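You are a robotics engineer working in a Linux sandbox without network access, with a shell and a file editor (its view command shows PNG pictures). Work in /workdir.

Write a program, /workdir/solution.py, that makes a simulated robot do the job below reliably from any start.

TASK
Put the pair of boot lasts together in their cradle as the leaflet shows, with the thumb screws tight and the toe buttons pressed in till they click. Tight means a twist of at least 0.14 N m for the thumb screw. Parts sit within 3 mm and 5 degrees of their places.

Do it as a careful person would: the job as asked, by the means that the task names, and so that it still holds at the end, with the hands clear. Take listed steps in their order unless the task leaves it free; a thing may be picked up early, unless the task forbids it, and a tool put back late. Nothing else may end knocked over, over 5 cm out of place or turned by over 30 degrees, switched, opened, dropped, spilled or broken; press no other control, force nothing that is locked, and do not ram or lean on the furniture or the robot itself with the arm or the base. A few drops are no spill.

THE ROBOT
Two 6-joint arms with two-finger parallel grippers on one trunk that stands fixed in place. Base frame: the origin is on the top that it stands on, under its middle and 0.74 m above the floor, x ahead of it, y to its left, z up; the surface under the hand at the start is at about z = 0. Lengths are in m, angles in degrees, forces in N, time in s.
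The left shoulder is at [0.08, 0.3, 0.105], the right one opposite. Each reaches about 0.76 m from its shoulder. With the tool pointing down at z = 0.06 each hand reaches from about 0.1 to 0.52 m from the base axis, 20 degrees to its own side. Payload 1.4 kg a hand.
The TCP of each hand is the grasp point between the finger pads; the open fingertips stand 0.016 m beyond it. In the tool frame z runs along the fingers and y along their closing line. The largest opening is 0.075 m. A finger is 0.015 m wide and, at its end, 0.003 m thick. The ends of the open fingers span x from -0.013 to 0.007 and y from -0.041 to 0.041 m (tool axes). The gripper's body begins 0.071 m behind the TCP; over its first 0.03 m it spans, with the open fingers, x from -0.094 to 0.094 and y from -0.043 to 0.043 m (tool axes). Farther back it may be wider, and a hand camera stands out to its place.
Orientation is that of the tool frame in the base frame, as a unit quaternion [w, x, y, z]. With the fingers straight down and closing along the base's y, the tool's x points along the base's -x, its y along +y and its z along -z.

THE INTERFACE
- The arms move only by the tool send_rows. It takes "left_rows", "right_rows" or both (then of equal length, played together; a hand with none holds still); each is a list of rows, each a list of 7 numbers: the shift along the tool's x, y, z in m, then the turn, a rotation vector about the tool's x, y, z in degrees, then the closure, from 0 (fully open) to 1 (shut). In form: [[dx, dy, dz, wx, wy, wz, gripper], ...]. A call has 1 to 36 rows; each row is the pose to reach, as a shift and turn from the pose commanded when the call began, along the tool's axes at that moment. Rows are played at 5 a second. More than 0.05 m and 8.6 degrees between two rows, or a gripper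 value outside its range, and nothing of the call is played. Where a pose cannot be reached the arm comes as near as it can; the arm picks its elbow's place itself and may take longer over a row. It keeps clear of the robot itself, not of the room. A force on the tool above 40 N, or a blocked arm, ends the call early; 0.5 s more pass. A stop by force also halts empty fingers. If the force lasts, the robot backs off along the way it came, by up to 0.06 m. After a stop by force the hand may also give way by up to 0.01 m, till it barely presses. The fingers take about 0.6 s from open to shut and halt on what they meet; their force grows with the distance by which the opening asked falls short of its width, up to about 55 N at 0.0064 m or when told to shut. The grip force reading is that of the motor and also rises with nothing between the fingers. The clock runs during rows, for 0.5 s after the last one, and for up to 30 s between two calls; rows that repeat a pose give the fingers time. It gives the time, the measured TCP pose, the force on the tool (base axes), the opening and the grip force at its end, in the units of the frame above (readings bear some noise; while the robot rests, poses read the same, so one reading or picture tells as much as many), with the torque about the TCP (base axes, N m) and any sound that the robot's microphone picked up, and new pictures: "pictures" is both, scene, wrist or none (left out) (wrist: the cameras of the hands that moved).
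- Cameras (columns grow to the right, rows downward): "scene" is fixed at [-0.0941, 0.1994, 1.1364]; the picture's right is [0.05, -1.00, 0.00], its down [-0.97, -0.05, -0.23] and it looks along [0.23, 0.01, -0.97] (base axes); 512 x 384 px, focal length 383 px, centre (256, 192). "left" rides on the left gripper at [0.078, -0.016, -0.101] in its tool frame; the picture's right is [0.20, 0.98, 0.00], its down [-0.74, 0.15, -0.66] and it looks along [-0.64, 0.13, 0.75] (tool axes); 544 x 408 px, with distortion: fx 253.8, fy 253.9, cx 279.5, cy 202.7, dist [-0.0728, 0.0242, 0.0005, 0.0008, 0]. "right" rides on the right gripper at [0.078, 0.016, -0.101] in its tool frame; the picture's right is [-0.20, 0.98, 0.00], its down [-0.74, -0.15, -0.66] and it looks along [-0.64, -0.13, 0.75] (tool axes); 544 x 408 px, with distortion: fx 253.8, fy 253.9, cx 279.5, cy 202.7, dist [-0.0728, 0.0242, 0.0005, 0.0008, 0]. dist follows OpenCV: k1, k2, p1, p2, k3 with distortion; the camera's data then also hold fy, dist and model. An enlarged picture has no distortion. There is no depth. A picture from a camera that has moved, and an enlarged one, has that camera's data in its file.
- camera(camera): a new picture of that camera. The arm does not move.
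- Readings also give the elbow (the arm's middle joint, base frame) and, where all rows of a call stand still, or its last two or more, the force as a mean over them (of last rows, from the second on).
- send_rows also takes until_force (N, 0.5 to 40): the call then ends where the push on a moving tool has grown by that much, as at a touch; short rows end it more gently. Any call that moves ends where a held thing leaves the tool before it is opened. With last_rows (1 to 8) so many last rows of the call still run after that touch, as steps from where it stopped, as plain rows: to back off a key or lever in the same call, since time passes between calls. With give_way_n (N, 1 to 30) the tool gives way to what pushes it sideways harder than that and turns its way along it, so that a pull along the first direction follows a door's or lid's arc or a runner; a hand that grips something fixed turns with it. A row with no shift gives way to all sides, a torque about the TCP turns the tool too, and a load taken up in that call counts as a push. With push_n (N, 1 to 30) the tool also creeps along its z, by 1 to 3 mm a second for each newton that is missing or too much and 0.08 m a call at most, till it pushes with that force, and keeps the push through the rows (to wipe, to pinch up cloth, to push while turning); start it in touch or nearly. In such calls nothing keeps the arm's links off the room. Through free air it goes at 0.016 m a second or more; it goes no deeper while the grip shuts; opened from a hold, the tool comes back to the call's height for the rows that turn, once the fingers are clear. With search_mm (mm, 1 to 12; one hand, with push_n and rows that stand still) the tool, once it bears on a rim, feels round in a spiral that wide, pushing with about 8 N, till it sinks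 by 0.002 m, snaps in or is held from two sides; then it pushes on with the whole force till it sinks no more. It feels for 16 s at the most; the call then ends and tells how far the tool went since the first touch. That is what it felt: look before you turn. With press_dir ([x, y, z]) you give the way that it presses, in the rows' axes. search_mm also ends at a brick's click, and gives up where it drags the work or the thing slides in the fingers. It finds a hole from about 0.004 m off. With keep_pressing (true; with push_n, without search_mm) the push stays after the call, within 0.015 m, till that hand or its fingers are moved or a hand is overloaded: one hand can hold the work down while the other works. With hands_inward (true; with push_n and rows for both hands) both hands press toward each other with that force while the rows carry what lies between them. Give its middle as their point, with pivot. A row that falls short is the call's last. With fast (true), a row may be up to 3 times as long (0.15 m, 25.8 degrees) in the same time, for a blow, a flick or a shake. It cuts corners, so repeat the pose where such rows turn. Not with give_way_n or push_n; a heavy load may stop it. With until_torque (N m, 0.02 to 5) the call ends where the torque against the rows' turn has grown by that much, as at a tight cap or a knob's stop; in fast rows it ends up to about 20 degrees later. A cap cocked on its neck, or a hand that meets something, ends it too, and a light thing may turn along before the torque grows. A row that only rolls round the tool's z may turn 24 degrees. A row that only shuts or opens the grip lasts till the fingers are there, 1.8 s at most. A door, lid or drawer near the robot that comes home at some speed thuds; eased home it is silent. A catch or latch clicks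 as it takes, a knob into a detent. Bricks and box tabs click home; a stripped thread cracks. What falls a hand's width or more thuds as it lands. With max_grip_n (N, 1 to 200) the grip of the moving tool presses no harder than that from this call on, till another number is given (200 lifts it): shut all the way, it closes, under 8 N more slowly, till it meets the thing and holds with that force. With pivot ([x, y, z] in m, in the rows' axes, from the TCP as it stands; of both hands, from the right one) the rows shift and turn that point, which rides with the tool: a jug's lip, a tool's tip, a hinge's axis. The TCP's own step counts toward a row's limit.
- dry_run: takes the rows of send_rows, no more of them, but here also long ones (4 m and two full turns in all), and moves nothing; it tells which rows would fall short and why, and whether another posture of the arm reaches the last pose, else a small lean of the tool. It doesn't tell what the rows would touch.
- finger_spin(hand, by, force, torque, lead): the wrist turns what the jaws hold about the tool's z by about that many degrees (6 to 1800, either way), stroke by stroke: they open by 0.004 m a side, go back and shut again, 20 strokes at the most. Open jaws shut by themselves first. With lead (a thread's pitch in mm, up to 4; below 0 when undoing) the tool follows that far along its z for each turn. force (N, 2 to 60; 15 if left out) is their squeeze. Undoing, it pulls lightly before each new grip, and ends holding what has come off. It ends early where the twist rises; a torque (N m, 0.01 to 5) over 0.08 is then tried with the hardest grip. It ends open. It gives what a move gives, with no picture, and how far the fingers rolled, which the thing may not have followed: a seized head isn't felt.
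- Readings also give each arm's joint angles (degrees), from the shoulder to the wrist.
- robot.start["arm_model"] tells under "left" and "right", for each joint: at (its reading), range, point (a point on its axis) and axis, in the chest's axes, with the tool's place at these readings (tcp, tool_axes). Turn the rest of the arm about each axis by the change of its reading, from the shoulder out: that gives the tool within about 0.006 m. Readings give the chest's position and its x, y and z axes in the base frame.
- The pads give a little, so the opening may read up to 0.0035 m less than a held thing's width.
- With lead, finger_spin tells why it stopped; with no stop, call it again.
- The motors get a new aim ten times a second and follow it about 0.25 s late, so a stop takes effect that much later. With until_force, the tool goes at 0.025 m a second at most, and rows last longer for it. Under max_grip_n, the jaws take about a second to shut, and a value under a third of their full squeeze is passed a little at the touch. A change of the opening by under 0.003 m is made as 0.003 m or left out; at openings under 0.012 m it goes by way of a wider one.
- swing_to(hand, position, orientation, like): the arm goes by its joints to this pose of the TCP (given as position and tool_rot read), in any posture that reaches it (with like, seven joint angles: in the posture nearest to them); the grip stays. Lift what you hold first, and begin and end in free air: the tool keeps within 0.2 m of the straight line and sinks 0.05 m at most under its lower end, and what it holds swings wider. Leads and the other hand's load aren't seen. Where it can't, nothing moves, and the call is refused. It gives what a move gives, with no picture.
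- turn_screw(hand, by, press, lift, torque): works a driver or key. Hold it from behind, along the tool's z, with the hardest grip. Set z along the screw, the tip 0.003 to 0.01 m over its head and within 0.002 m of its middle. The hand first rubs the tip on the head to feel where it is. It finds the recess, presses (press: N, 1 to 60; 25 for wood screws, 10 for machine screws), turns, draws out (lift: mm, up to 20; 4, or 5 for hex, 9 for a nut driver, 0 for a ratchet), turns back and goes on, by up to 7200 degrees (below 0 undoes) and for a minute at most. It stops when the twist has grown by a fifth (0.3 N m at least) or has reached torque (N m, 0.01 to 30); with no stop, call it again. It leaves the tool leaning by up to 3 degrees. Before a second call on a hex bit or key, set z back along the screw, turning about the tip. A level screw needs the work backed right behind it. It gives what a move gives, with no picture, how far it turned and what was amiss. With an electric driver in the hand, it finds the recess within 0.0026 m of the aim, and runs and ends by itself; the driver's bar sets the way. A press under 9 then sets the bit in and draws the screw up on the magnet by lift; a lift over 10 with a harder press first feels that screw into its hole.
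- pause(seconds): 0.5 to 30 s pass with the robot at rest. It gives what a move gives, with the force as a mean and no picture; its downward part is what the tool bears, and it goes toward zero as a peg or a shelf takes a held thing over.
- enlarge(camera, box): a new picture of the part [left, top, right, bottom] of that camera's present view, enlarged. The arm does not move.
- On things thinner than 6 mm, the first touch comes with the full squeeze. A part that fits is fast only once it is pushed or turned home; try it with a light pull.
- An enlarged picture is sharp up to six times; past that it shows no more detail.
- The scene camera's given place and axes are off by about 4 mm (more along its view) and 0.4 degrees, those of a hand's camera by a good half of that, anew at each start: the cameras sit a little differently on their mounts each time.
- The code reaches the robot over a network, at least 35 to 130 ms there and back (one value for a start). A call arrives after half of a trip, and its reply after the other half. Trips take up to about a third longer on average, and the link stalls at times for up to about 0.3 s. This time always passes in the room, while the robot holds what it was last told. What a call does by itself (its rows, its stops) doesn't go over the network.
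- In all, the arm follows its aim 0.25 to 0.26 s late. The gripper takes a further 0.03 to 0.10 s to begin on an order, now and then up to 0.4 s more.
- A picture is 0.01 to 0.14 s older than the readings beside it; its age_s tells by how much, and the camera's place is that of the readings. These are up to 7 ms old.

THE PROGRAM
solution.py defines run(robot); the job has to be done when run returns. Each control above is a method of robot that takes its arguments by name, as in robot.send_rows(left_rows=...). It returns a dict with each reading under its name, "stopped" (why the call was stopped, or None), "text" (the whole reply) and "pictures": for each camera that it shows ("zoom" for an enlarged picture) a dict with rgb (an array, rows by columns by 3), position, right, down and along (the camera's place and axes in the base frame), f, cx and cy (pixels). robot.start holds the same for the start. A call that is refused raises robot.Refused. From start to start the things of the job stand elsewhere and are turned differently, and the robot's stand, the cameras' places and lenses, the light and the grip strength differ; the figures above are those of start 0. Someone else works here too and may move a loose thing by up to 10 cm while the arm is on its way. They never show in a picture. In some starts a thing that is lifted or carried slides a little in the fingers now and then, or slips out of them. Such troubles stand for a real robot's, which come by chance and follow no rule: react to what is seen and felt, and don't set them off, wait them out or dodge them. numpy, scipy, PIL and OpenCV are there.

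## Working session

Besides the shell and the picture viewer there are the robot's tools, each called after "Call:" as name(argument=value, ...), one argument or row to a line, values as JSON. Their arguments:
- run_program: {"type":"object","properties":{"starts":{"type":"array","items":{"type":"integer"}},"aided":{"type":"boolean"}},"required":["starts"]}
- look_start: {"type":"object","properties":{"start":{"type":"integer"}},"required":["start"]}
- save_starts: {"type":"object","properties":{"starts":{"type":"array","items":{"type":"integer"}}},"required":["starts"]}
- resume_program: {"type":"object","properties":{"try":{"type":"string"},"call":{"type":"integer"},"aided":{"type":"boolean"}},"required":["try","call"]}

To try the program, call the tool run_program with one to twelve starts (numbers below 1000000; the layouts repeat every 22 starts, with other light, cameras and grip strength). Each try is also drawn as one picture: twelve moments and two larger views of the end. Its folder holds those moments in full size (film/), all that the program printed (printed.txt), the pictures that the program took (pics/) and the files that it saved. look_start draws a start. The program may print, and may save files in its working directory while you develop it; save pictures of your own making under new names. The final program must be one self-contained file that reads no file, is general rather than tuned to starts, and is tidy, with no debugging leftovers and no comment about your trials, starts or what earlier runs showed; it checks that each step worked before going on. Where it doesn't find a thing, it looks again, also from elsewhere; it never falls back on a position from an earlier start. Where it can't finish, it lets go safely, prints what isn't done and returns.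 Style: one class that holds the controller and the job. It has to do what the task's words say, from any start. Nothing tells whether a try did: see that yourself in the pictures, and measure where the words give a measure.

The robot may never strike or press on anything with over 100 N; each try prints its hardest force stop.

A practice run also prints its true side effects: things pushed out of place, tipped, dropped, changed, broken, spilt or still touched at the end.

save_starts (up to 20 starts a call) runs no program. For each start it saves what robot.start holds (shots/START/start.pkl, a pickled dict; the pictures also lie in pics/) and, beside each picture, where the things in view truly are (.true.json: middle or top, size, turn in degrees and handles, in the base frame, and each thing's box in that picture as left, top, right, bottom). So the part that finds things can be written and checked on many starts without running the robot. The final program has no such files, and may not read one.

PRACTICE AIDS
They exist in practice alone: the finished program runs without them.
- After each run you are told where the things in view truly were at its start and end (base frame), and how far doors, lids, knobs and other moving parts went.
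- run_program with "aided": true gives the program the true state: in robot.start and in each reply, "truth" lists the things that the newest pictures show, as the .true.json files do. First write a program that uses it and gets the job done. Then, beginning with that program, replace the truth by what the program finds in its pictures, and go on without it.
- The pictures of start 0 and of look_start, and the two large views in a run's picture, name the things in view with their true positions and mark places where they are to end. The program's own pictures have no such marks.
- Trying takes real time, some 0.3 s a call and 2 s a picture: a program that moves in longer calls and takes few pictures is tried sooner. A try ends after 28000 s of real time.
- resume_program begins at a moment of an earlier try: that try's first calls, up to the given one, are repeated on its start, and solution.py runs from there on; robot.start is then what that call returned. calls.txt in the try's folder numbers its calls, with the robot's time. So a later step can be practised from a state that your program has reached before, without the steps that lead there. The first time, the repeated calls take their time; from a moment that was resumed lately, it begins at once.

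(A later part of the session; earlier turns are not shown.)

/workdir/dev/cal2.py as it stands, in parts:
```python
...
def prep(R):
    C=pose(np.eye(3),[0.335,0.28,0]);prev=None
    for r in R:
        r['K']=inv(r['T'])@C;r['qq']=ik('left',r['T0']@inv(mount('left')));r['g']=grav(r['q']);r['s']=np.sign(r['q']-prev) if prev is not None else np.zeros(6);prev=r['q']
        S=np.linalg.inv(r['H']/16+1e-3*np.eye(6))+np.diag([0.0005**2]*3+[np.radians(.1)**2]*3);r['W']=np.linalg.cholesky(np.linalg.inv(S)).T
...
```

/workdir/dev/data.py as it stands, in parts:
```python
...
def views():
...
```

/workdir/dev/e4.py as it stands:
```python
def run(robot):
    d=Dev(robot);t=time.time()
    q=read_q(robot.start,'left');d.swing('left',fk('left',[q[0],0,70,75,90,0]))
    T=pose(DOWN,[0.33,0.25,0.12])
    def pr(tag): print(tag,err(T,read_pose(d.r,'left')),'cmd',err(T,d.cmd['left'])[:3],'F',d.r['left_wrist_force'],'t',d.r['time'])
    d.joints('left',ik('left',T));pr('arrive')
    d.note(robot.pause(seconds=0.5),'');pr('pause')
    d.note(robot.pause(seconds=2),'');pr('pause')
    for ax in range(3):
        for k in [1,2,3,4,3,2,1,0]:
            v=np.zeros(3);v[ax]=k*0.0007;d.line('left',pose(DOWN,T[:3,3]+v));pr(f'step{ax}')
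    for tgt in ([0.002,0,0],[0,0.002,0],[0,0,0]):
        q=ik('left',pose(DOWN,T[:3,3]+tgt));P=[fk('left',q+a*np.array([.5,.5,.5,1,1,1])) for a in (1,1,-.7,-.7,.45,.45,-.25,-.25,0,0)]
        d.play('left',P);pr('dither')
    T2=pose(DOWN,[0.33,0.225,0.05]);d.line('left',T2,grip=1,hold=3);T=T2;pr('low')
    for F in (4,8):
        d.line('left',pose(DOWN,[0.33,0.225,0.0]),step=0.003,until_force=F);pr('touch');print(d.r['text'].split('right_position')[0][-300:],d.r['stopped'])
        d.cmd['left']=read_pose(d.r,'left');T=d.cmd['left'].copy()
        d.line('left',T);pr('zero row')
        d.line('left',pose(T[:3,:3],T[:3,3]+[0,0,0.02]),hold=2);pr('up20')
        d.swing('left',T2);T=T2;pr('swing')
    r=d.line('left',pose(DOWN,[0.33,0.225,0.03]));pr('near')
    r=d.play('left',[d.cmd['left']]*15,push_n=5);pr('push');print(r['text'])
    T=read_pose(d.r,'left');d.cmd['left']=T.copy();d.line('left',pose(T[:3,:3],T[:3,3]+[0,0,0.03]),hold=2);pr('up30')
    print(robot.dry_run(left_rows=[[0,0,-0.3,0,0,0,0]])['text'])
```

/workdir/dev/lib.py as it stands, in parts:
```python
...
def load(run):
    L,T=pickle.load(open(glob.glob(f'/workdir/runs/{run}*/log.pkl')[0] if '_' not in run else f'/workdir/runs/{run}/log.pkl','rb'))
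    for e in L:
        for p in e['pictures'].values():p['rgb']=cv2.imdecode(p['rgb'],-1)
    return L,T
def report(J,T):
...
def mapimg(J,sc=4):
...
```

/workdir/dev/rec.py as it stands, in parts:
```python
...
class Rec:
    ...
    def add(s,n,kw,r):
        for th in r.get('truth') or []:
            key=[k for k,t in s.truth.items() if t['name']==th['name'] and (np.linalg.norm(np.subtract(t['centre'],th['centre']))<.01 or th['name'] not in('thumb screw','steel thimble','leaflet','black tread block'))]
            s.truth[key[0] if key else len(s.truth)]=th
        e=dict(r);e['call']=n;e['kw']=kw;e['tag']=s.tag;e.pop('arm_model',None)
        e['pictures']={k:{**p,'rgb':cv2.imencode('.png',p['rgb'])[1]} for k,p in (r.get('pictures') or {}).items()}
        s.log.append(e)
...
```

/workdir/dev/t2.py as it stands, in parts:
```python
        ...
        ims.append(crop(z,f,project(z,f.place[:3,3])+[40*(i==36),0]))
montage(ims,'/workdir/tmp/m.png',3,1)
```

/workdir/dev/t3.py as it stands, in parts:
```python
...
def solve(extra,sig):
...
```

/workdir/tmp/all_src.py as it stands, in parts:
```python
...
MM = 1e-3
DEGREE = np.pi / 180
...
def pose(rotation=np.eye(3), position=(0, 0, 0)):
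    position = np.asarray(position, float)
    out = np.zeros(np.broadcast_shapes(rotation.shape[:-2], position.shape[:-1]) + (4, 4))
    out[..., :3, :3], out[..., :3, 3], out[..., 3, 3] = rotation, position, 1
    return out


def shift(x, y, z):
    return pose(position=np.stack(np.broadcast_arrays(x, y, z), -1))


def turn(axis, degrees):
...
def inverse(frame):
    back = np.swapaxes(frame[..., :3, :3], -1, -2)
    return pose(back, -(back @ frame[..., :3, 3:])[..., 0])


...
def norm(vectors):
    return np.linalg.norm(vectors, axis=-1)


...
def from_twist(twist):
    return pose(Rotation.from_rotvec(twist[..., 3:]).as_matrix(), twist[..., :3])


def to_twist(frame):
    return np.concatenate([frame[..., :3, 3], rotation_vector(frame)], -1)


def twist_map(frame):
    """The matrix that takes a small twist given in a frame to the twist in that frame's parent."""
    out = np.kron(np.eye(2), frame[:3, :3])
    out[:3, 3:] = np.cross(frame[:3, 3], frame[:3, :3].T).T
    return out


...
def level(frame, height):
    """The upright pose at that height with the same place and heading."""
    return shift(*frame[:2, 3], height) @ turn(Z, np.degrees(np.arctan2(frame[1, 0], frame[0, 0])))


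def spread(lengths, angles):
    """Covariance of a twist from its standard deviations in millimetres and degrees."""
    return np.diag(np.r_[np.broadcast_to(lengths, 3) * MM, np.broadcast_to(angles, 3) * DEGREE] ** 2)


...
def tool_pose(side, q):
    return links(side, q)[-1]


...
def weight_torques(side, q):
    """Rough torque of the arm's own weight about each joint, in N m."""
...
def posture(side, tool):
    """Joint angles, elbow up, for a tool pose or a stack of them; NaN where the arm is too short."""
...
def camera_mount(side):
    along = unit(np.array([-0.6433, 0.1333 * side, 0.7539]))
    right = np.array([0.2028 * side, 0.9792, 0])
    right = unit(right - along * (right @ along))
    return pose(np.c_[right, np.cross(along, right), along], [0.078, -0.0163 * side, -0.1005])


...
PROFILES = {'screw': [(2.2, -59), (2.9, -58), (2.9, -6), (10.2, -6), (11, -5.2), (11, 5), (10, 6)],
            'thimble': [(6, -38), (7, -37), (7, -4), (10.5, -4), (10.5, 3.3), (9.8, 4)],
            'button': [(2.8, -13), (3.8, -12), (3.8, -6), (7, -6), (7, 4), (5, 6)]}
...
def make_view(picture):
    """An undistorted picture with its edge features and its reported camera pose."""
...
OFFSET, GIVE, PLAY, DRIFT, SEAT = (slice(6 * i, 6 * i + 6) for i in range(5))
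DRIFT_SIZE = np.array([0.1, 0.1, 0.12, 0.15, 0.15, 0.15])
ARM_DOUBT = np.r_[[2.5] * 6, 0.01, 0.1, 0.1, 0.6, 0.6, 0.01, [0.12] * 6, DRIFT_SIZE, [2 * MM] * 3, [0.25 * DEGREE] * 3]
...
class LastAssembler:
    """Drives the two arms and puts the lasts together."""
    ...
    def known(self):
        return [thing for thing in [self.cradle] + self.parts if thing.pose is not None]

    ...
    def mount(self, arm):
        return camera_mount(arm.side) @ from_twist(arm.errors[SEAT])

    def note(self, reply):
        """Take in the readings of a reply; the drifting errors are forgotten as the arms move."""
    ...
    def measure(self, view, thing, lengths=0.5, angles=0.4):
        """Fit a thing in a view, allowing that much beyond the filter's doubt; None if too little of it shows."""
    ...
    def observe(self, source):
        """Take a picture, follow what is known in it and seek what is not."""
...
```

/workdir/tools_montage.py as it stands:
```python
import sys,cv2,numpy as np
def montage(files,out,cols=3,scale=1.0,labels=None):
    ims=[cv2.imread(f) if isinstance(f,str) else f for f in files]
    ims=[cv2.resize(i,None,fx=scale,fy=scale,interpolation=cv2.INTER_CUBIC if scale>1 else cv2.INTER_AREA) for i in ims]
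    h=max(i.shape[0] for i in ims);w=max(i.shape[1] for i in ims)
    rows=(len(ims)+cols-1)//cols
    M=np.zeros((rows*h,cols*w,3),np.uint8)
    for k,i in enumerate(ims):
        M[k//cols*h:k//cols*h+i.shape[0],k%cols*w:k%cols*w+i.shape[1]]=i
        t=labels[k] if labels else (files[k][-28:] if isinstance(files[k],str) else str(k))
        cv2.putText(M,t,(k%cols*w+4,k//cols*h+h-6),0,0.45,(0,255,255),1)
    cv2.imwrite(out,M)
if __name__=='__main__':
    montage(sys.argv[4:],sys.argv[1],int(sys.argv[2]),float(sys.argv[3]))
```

```bash
cd /workdir/dev; export OMP_NUM_THREADS=1 OPENBLAS_NUM_THREADS=1; cat >> lib.py <<'E'
class Replay:
    "feeds logged pictures; a zoom is the logged one if it covers the box's middle, else an upscaled crop"
    def __init__(s,L): s.L=L;s.start=L[0];s.i=0
    def camera(s,camera): return s.L[s.i]
    def enlarge(s,camera,box):
        c=np.add(box[:2],box[2:])/2
        for e in s.L[s.i+1:]:
            if e['call']!='enlarge':break
            b=e['kw']['box']
            if norm(np.add(b[:2],b[2:])/2-c)<.15*(b[2]-b[0]):return e
        p=dict(s.L[s.i]['pictures'][camera]);v=make_view(p);x0,y0,x1,y1=box;k=544/(x1-x0)
        p.pop('dist',0);p['rgb']=cv2.resize(v.rgb[y0:y1,x0:x1],(544,int(round((y1-y0)*k))),interpolation=cv2.INTER_CUBIC);p['f']*=k;p['cx']=(p['cx']-x0)*k;p['cy']=(p['cy']-y0)*k
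        return {'pictures':{'zoom':p}}
def replay(L,hook=None,log=None,end=None,prep=None):
    R=Replay(L);J=LastAssembler(R)
    if log:J.log=log
    if prep:prep(J)
    for i,e in enumerate(L[1:end],1):
        R.i=i
        if 'left_opening' in e:J.note(e)
        elif e['call']=='camera':
            v=J.observe({'scene':J.scene,'left':J.arms[0],'right':J.arms[1]}[e['kw']['camera']]);v.i=i
            if hook:hook(J,v,e)
    return J
E
cat > t.py <<'E'
from lib import *
L,T=load(sys.argv[1]);ims=[];lab=[];last=[set()]
def hook(J,v,e):
    k={t.name for t in J.known()};new=k-last[0];lost=last[0]-k;last[0]=k
    print('%d%s%d'%(v.i,v.source.name[0],len(v.seen)),*['+'+n for n in new],*['-'+n for n in lost],end=' | ')
    ims.append(v.rgb[...,::-1].copy());lab.append(str(v.i))
J=replay(L,hook);print();print(report(J,T));print([round(e['time']) for e in L if 'time' in e])
montage(ims,'/workdir/tmp/m.png',7,.42,lab);cv2.imwrite('/workdir/tmp/map.png',mapimg(J,5))
E
rm -f ../tmp/m.png; python3 t.py 013_start11
```

```text
5s0 +cradle | 7l1 +left button +right button +left thimble | 12l2 | 15l3 +left fore | 17l1 | 20l2 +left screw | 24l5 | 26l2 | 28l1 +right thimble | 31l2 +right fore | 33l3 +right heel | 35l2 | 37l3 +left heel | 40r6 | 42r4 | 44r6 | 46r2 | 49r0 | 52r4 | 54r0 | 56r4 | 58r2 | 60r3 | 62r4 +left instep | 64r5 | 68l5 | 70l3 | 72l1 | 74l4 | 76l2 | 78l3 | 80l2 +right screw +right instep | 85l5 | 87l5 | 89l5 | 91l5 | 93l6 | 95l5 | 97l5 | 99l5 | 101l5 | 103l5 | 105l5 | 107l5 | 109l5 | 111l5 | 113l5 | 115l5 | 117l5 | 119l5 | 121l5 | 123l5 | 125l5 | 127l5 | 129l5 | 131l5 | 133l5 | 135l5 | 137l5 | 
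cradle [342. 280.   0.] sd [0.3 0.5] wall 0.694; lf [7 0 0] -0.2; lh [ 7 -2  0] -0.5; li [ 7 -4  0] -0.4; rf [8 3 0] -0.7; rh [8 1 0] -0.2; ri [9 2 0] -0.6; ls [5 1 1] tilt 82/81; rs [ 7  5 -4] tilt 73/81; lt [7 0 0] tilt 1/0; rt [8 2 0] tilt 2/0; lb [ 9 -2 -7] tilt 97/90; rb [8 0 0] tilt 89/90
[0, 1, 4, 4, 7, 11, 16, 24, 28, 32, 36, 43, 49, 55, 58, 64, 67, 73, 77, 80, 83, 87, 91, 96, 105, 114, 118, 121, 127, 130, 134, 138, 142, 151, 172, 178, 181, 185, 191, 193, 195, 197, 199, 201, 203, 205, 207, 209, 211, 213, 215, 218, 220, 221, 222, 223, 224, 226, 227, 228, 229, 232, 235, 238, 241, 243, 246]
```

View /workdir/tmp/m.png

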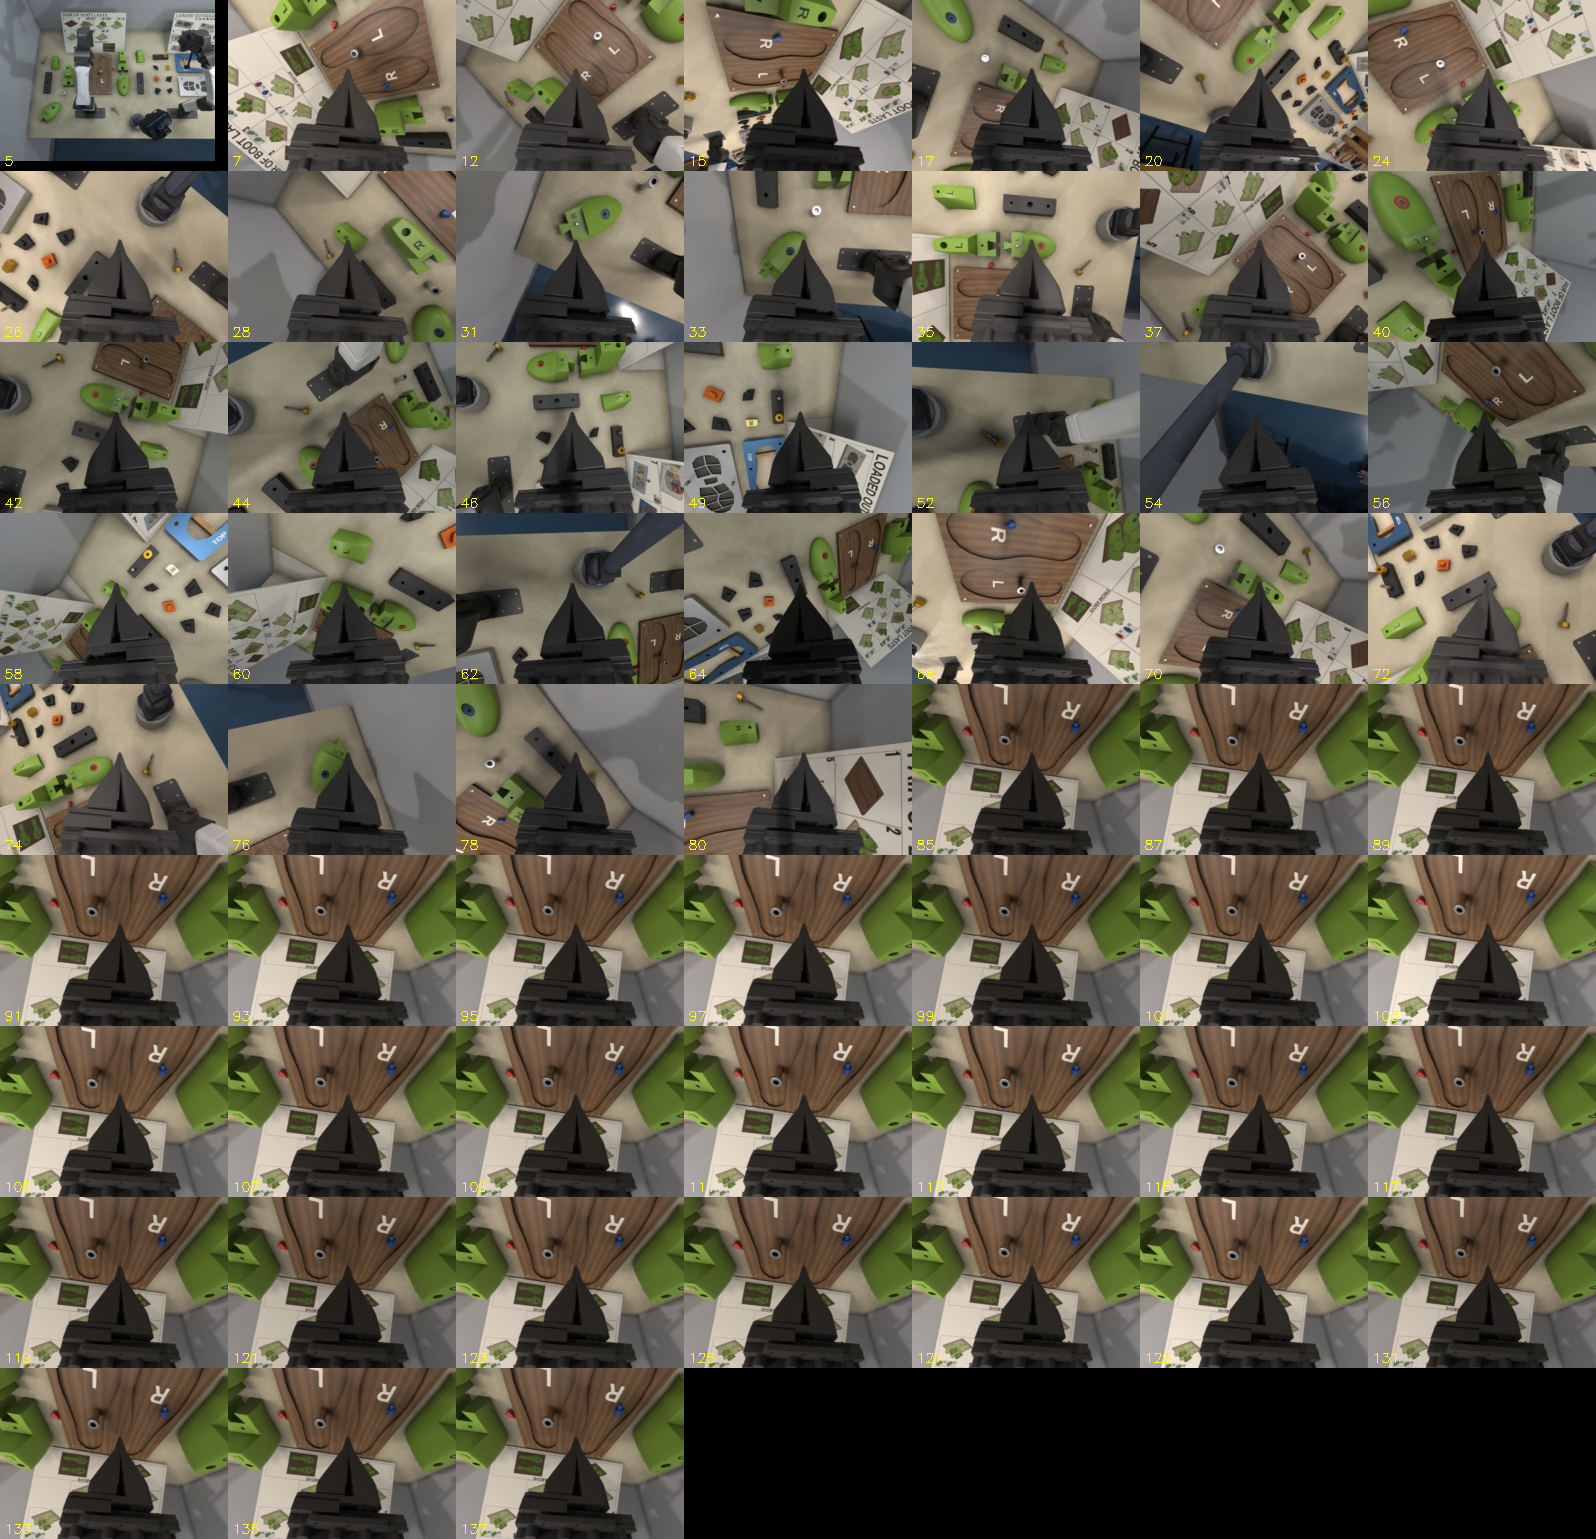

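View /workdir/tmp/map.png

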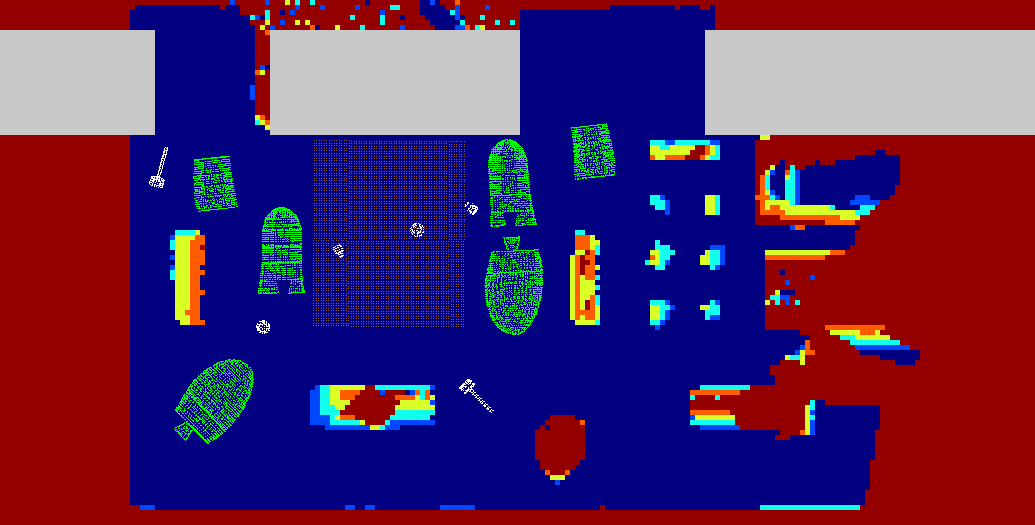

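```bash
cd /workdir/dev; export OMP_NUM_THREADS=1 OPENBLAS_NUM_THREADS=1; cat > t4.py <<'E'
from lib import *
L,T=load('013_start11');rows=[]
def hook(J,v,e):
    if v.i<85:return
    a=J.arms[0];I=0;b=0;C=v.camera
    for t in J.known():
        if t.kind in PROFILES:continue
        f=J.measure(v,t)
        if f and f.share>.4:
            I=I+f.information;b=b+f.information@to_twist(f.place@inverse(inverse(C)@t.pose))+f.pull
    C=C@inverse(from_twist(np.linalg.solve(I,b)))
    rows.append((e['tag'],C@inverse(J.mount(a)),v.q.copy(),v.i))
J=replay(L,hook);a=J.arms[0]
# commanded poses
P=np.eye(4);cmds=[]
for tag,Tt,q,i in rows:
    r=np.array(L[i-1]['kw']['left_rows'][-1]);P=P@from_twist(np.r_[r[:3],r[3:6]*DEGREE]);cmds.append(P)
q0=rows[4][2];C0=tool_pose(1,q0)@inverse(cmds[4])
off=posture(1,rows[4][1])-q0
for (tag,Tt,q,i),P in zip(rows,cmds):
    qc=posture(1,C0@P);qt=posture(1,Tt)-off
    ec=(Tt[:3,3]-tool_pose(1,qc+off)[:3,3])*1000;er=(Tt[:3,3]-tool_pose(1,q+off)[:3,3])*1000
    print('%-7s'%tag,'true-cmd',np.round(ec,1),'true-read',np.round(er,1),np.round(qt-qc,2),np.round(qt-q,2))
E
python3 t4.py
```

```text
same    true-cmd [-1.6 -0.1  0.7] true-read [-0.1 -0.2  0.2] [-0.04 -0.38  0.17  0.18 -0.2  -0.18] [ 0.07 -0.04 -0.01  0.04  0.05  0.06]
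same    true-cmd [-2.1  0.2 -0.5] true-read [-0.  -0.1  0.3] [-0.04 -0.33  0.37  0.09 -0.12 -0.29] [ 0.03 -0.01 -0.06  0.07  0.01  0.02]
same    true-cmd [-1.   0.9 -1.5] true-read [-0.1 -0.1  0. ] [-0.24  0.07  0.25 -0.   -0.18 -0.38] [ 0.02 -0.05  0.04 -0.03  0.   -0.  ]
same    true-cmd [-1.8  1.  -0.8] true-read [-0.1  0.3  0.2] [-0.19 -0.2   0.33  0.08 -0.05 -0.25] [-0.07 -0.04  0.    0.02 -0.    0.01]
same    true-cmd [0. 0. 0.] true-read [0. 0. 0.] [-0.  0.  0.  0.  0. -0.] [0. 0. 0. 0. 0. 0.]
sameoff true-cmd [-0.6  0.7  0.6] true-read [ 0.1  0.1 -0. ] [-0.27  0.22 -0.35  0.51 -0.3  -0.38] [-0.02  0.03 -0.02 -0.01 -0.01 -0.04]
sameoff true-cmd [-0.8  0.1 -0.8] true-read [ 0.   0.3 -0.1] [-0.11  0.16  0.01  0.18 -0.2  -0.23] [-0.06  0.01  0.01 -0.01 -0.01 -0.06]
sameoff true-cmd [-1.  -0.2 -0.5] true-read [ 0.1  0.2 -0. ] [-0.07 -0.2   0.28 -0.06 -0.22 -0.04] [-0.03  0.02 -0.02 -0.01  0.03 -0.03]
sameoff true-cmd [-1.3 -0.5  0.1] true-read [ 0.   0.1 -0. ] [ 0.02 -0.01 -0.03  0.32 -0.19 -0.04] [-0.02  0.    0.01 -0.01  0.01 -0.01]
sameoff true-cmd [-0.   0.3 -0.4] true-read [-0.   0.2  0.1] [-0.11  0.25 -0.14  0.16 -0.16 -0.3 ] [-0.02 -0.01 -0.01  0.02  0.02 -0.  ]
sameoff true-cmd [-0.7  1.3 -0.9] true-read [-0.   0.2 -0.1] [-0.33  0.19  0.03  0.16 -0.22 -0.56] [-0.04 -0.02  0.05 -0.04 -0.   -0.05]
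sameoff true-cmd [-0.6  1.6 -0.9] true-read [0.2 0.3 0. ] [-0.5   0.07  0.13  0.02 -0.42 -0.73] [-0.04  0.01 -0.01 -0.02  0.02 -0.04]
sameoff true-cmd [-1.3  1.1 -0.8] true-read [ 0.3  0.5 -0. ] [-0.29 -0.38  0.51 -0.23 -0.18 -0.34] [-0.12  0.03 -0.01 -0.04 -0.04 -0.11]
direct  true-cmd [-1.4  1.  -0.1] true-read [ 0.   0.6 -0. ] [-0.37 -0.65  0.59 -0.29 -0.34 -0.32] [-0.14 -0.02  0.02 -0.02 -0.02 -0.07]
direct  true-cmd [-1.4  1.6 -1.1] true-read [ 0.1  0.3 -0.1] [-0.42 -0.28  0.5  -0.17 -0.34 -0.74] [-0.07 -0.01  0.03 -0.06 -0.01 -0.06]
direct  true-cmd [-3.2  1.6 -1.9] true-read [ 0.   0.1 -0.1] [-0.63 -0.43  0.77 -0.04 -0.66 -0.63] [-0.04  0.    0.01 -0.02 -0.04 -0.08]
direct  true-cmd [-2.1  2.  -1.7] true-read [ 0.2  0.3 -0.3] [-0.67 -0.41  0.73 -0.26 -0.59 -0.68] [-0.11  0.02  0.05 -0.09 -0.07 -0.05]
direct  true-cmd [-0.2  2.2 -1.6] true-read [ 0.   0.1 -0.3] [-0.54 -0.1   0.44 -0.39 -0.27 -0.77] [-0.04 -0.02  0.09 -0.1  -0.03 -0.05]
direct  true-cmd [-0.5  2.5 -2. ] true-read [ 0.1  1.  -0.2] [-0.63  0.1   0.35 -0.19 -0.26 -0.57] [-0.25 -0.01  0.06 -0.08 -0.04 -0.06]
direct  true-cmd [-1.4  2.  -2.1] true-read [ 0.2  0.9 -0.1] [-0.77 -0.12  0.56 -0.23 -0.77 -0.92] [-0.22  0.03 -0.   -0.02 -0.06 -0.07]
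direct  true-cmd [-1.3  2.  -1.9] true-read [ 0.1  1.5 -0.1] [-0.78 -0.29  0.67 -0.36 -0.68 -0.57] [-0.37 -0.03  0.05 -0.04 -0.09 -0.15]
dither  true-cmd [-0.4  2.  -1.2] true-read [ 0.2  0.2 -0. ] [-0.63 -0.19  0.43 -0.33 -0.48 -0.72] [-0.06  0.    0.01 -0.04 -0.04 -0.05]
dither  true-cmd [-0.9  0.2 -1.9] true-read [ 0.2  0.3 -0.3] [-0.24 -0.17  0.59 -0.4  -0.42 -0.33] [-0.07  0.04  0.04 -0.09 -0.04 -0.11]
dither  true-cmd [-1.2  1.7 -0.8] true-read [0.1 1.  0.1] [-0.56 -0.4   0.53 -0.24 -0.45 -0.56] [-0.25 -0.02  0.   -0.   -0.05 -0.06]
dither  true-cmd [-0.6  0.8 -1.7] true-read [ 0.2  1.  -0.3] [-0.38 -0.26  0.63 -0.5  -0.45 -0.43] [-0.25  0.04  0.03 -0.07 -0.06 -0.09]
dither  true-cmd [-1.5  0.1 -2.1] true-read [-0.   0.3 -0.1] [-0.35 -0.29  0.71 -0.39 -0.66 -0.49] [-0.07 -0.02  0.05 -0.04 -0.03 -0.03]
dither  true-cmd [-0.8  2.1  0.2] true-read [ 0.2  0.3 -0.1] [-0.76 -0.41  0.31 -0.13 -0.76 -1.14] [-0.08  0.02  0.   -0.03 -0.03 -0.07]
```

```bash
cd /workdir; cat > dev/t3.py <<'E'
from lib import *
from scipy.optimize import least_squares
L,T=load(sys.argv[1]);allobs=[]
def prep(J):
    J.seek_small_parts=lambda v:0;ab=J.absorb
    def absorb(view,thing,fit):
        allobs.append((view,thing,fit));ab(view,thing,fit)
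    J.absorb=absorb
J=replay(L,end=int(sys.argv[2]),prep=prep)
for a in J.arms:
  obs=[o for o in allobs if o[0].source is a and o[2].share>.5];things=[t for t in J.known()];views=[];sd=a.side
  for o in obs:
    if not any(o[0] is v for v in views):views.append(o[0])
  print(a.name,len(obs),len(views))
  K=[[o[0] is w for w in views].index(True) for o in obs];Jx=[[o[1] is w for w in things].index(True) for o in obs];W=[]
  for v,t,f in obs:
    own=twist_map(f.place);I=np.linalg.inv(np.eye(6)+f.information@own@spread((.2,.2,.4),.12)@own.T)@f.information;W.append(np.linalg.cholesky((I+I.T)/2+1e-6*np.eye(6)).T)
  W=np.array(W);Q=np.array([v.q for v in views]);S=np.array([v.sense for v in views]);G=weight_torques(sd,Q);P0=np.array([level(t.pose,0) for t in things]);F=inverse(np.array([o[2].place for o in obs]))
  def solve(name,extra,sig):
    ne=len(sig);nt=len(things);nv=len(views)
    def res(x):
        e=x[:30];xe=x[30:30+ne];xt=x[30+ne:30+ne+3*nt].reshape(-1,3);xd=x[30+ne+3*nt:].reshape(-1,6)
        C=extra(Q+e[OFFSET]+e[GIVE]*G+e[PLAY]*S+xd,xe)@camera_mount(sd)@from_twist(e[SEAT]);P=P0@shift(xt[:,0],xt[:,1],0)@turn(Z,xt[:,2])
        return np.r_[e/ARM_DOUBT,xe/sig,(xd/DRIFT_SIZE/.7).ravel(),xt.ravel()*.01,(W@to_twist(inverse(C[K])@P[Jx]@F)[...,None]).ravel()]
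    x0=np.r_[a.errors,np.zeros(ne+3*nt+6*nv)];s=least_squares(res,x0,x_scale='jac',max_nfev=8);x=s.x
    print(' %-8s'%name,round(2*s.cost),x[30:30+ne].round(2),'cr',((things[0].pose[:2,3]+x[30+ne:32+ne])*1000).round(1),'off',x[:6].round(1),'give',x[7:11].round(2),'play',x[12:18].round(2),'dr',x[30+ne+3*nt:].reshape(-1,6).std(0).round(2))
  B=shift(.06,.3*sd,0)
  solve('plain',lambda q,x:tool_pose(sd,q),np.ones(0))
  solve('z',lambda q,x:shift(0,0,x[0]*MM)@tool_pose(sd,q),np.ones(1)*8)
  solve('gain',lambda q,x:tool_pose(sd,q+x*(q-[0,20,80,70,90,0])/100),np.ones(6)*2)
  solve('tilt',lambda q,x:B@turn(X,x[0])@turn(Y,x[1])@inverse(B)@shift(0,0,x[2]*MM)@tool_pose(sd,q),np.array([1,1,8.]))
E
export OMP_NUM_THREADS=1 OPENBLAS_NUM_THREADS=1; cd dev; python3 t3.py 013_start11 84 2>&1 | tail -c 3500
```

```text
left 29 18
 plain    104 [] cr [341.1 283.1] off [ 0.  -0.2 -0.3 -1.3  1.5  1.8] give [ 0.02 -0.02  0.41  0.16] play [-0.09  0.05 -0.04 -0.   -0.04  0.05] dr [0.03 0.02 0.05 0.07 0.1  0.07]
 z        103 [-1.] cr [341.1 283.1] off [ 0.  -0.1 -0.5 -1.1  1.5  1.8] give [ 0.02 -0.02  0.37  0.14] play [-0.09  0.05 -0.04 -0.01 -0.04  0.05] dr [0.03 0.02 0.05 0.07 0.1  0.07]
 gain     98 [0.02 0.58 0.53 0.8  0.06 0.08] cr [341.1 283.1] off [ 0.  -0.  -0.4 -1.5  1.5  1.7] give [ 0.   -0.    0.62  0.14] play [-0.1   0.05 -0.05 -0.03 -0.04  0.03] dr [0.03 0.02 0.05 0.06 0.09 0.06]
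 tilt     91 [-0.03 -0.49 -0.89] cr [340.9 283.2] off [ 0.   0.3 -0.5 -1.2  1.6  1.8] give [ 0.01 -0.01  0.48  0.39] play [-0.1   0.04 -0.04 -0.01 -0.04  0.06] dr [0.03 0.02 0.05 0.07 0.09 0.06]
right 27 10
 plain    67 [] cr [339.4 278.8] off [-0.  -0.5 -0.2 -0.3  0.6  0.7] give [ 0.13 -0.01 -0.55  0.29] play [-0.14 -0.03 -0.05 -0.11 -0.04 -0.01] dr [0.04 0.05 0.06 0.06 0.05 0.09]
 z        59 [5.49] cr [339.7 279.9] off [-0.  -0.6  0.9 -1.3  0.5  0.7] give [ 0.13  0.   -0.41  0.31] play [-0.15 -0.02 -0.07 -0.13 -0.05 -0.01] dr [0.04 0.04 0.05 0.05 0.06 0.09]
 gain     57 [ 0.47  0.93 -0.46 -0.08 -0.31  0.12] cr [336.2 279.4] off [-0.  -0.2  0.  -0.2  0.5  0.6] give [ 0.06 -0.01 -0.69  0.07] play [-0.17 -0.03 -0.02 -0.12 -0.03 -0.04] dr [0.03 0.04 0.05 0.04 0.06 0.08]
 tilt     29 [-0.21 -0.85  3.78] cr [335.8 282.6] off [-0.   0.3  0.1 -0.9 -0.1  0.7] give [ 0.08  0.   -0.05  0.33] play [-0.13 -0.02 -0.03 -0.08 -0.05 -0.03] dr [0.03 0.02 0.01 0.02 0.03 0.04]
```

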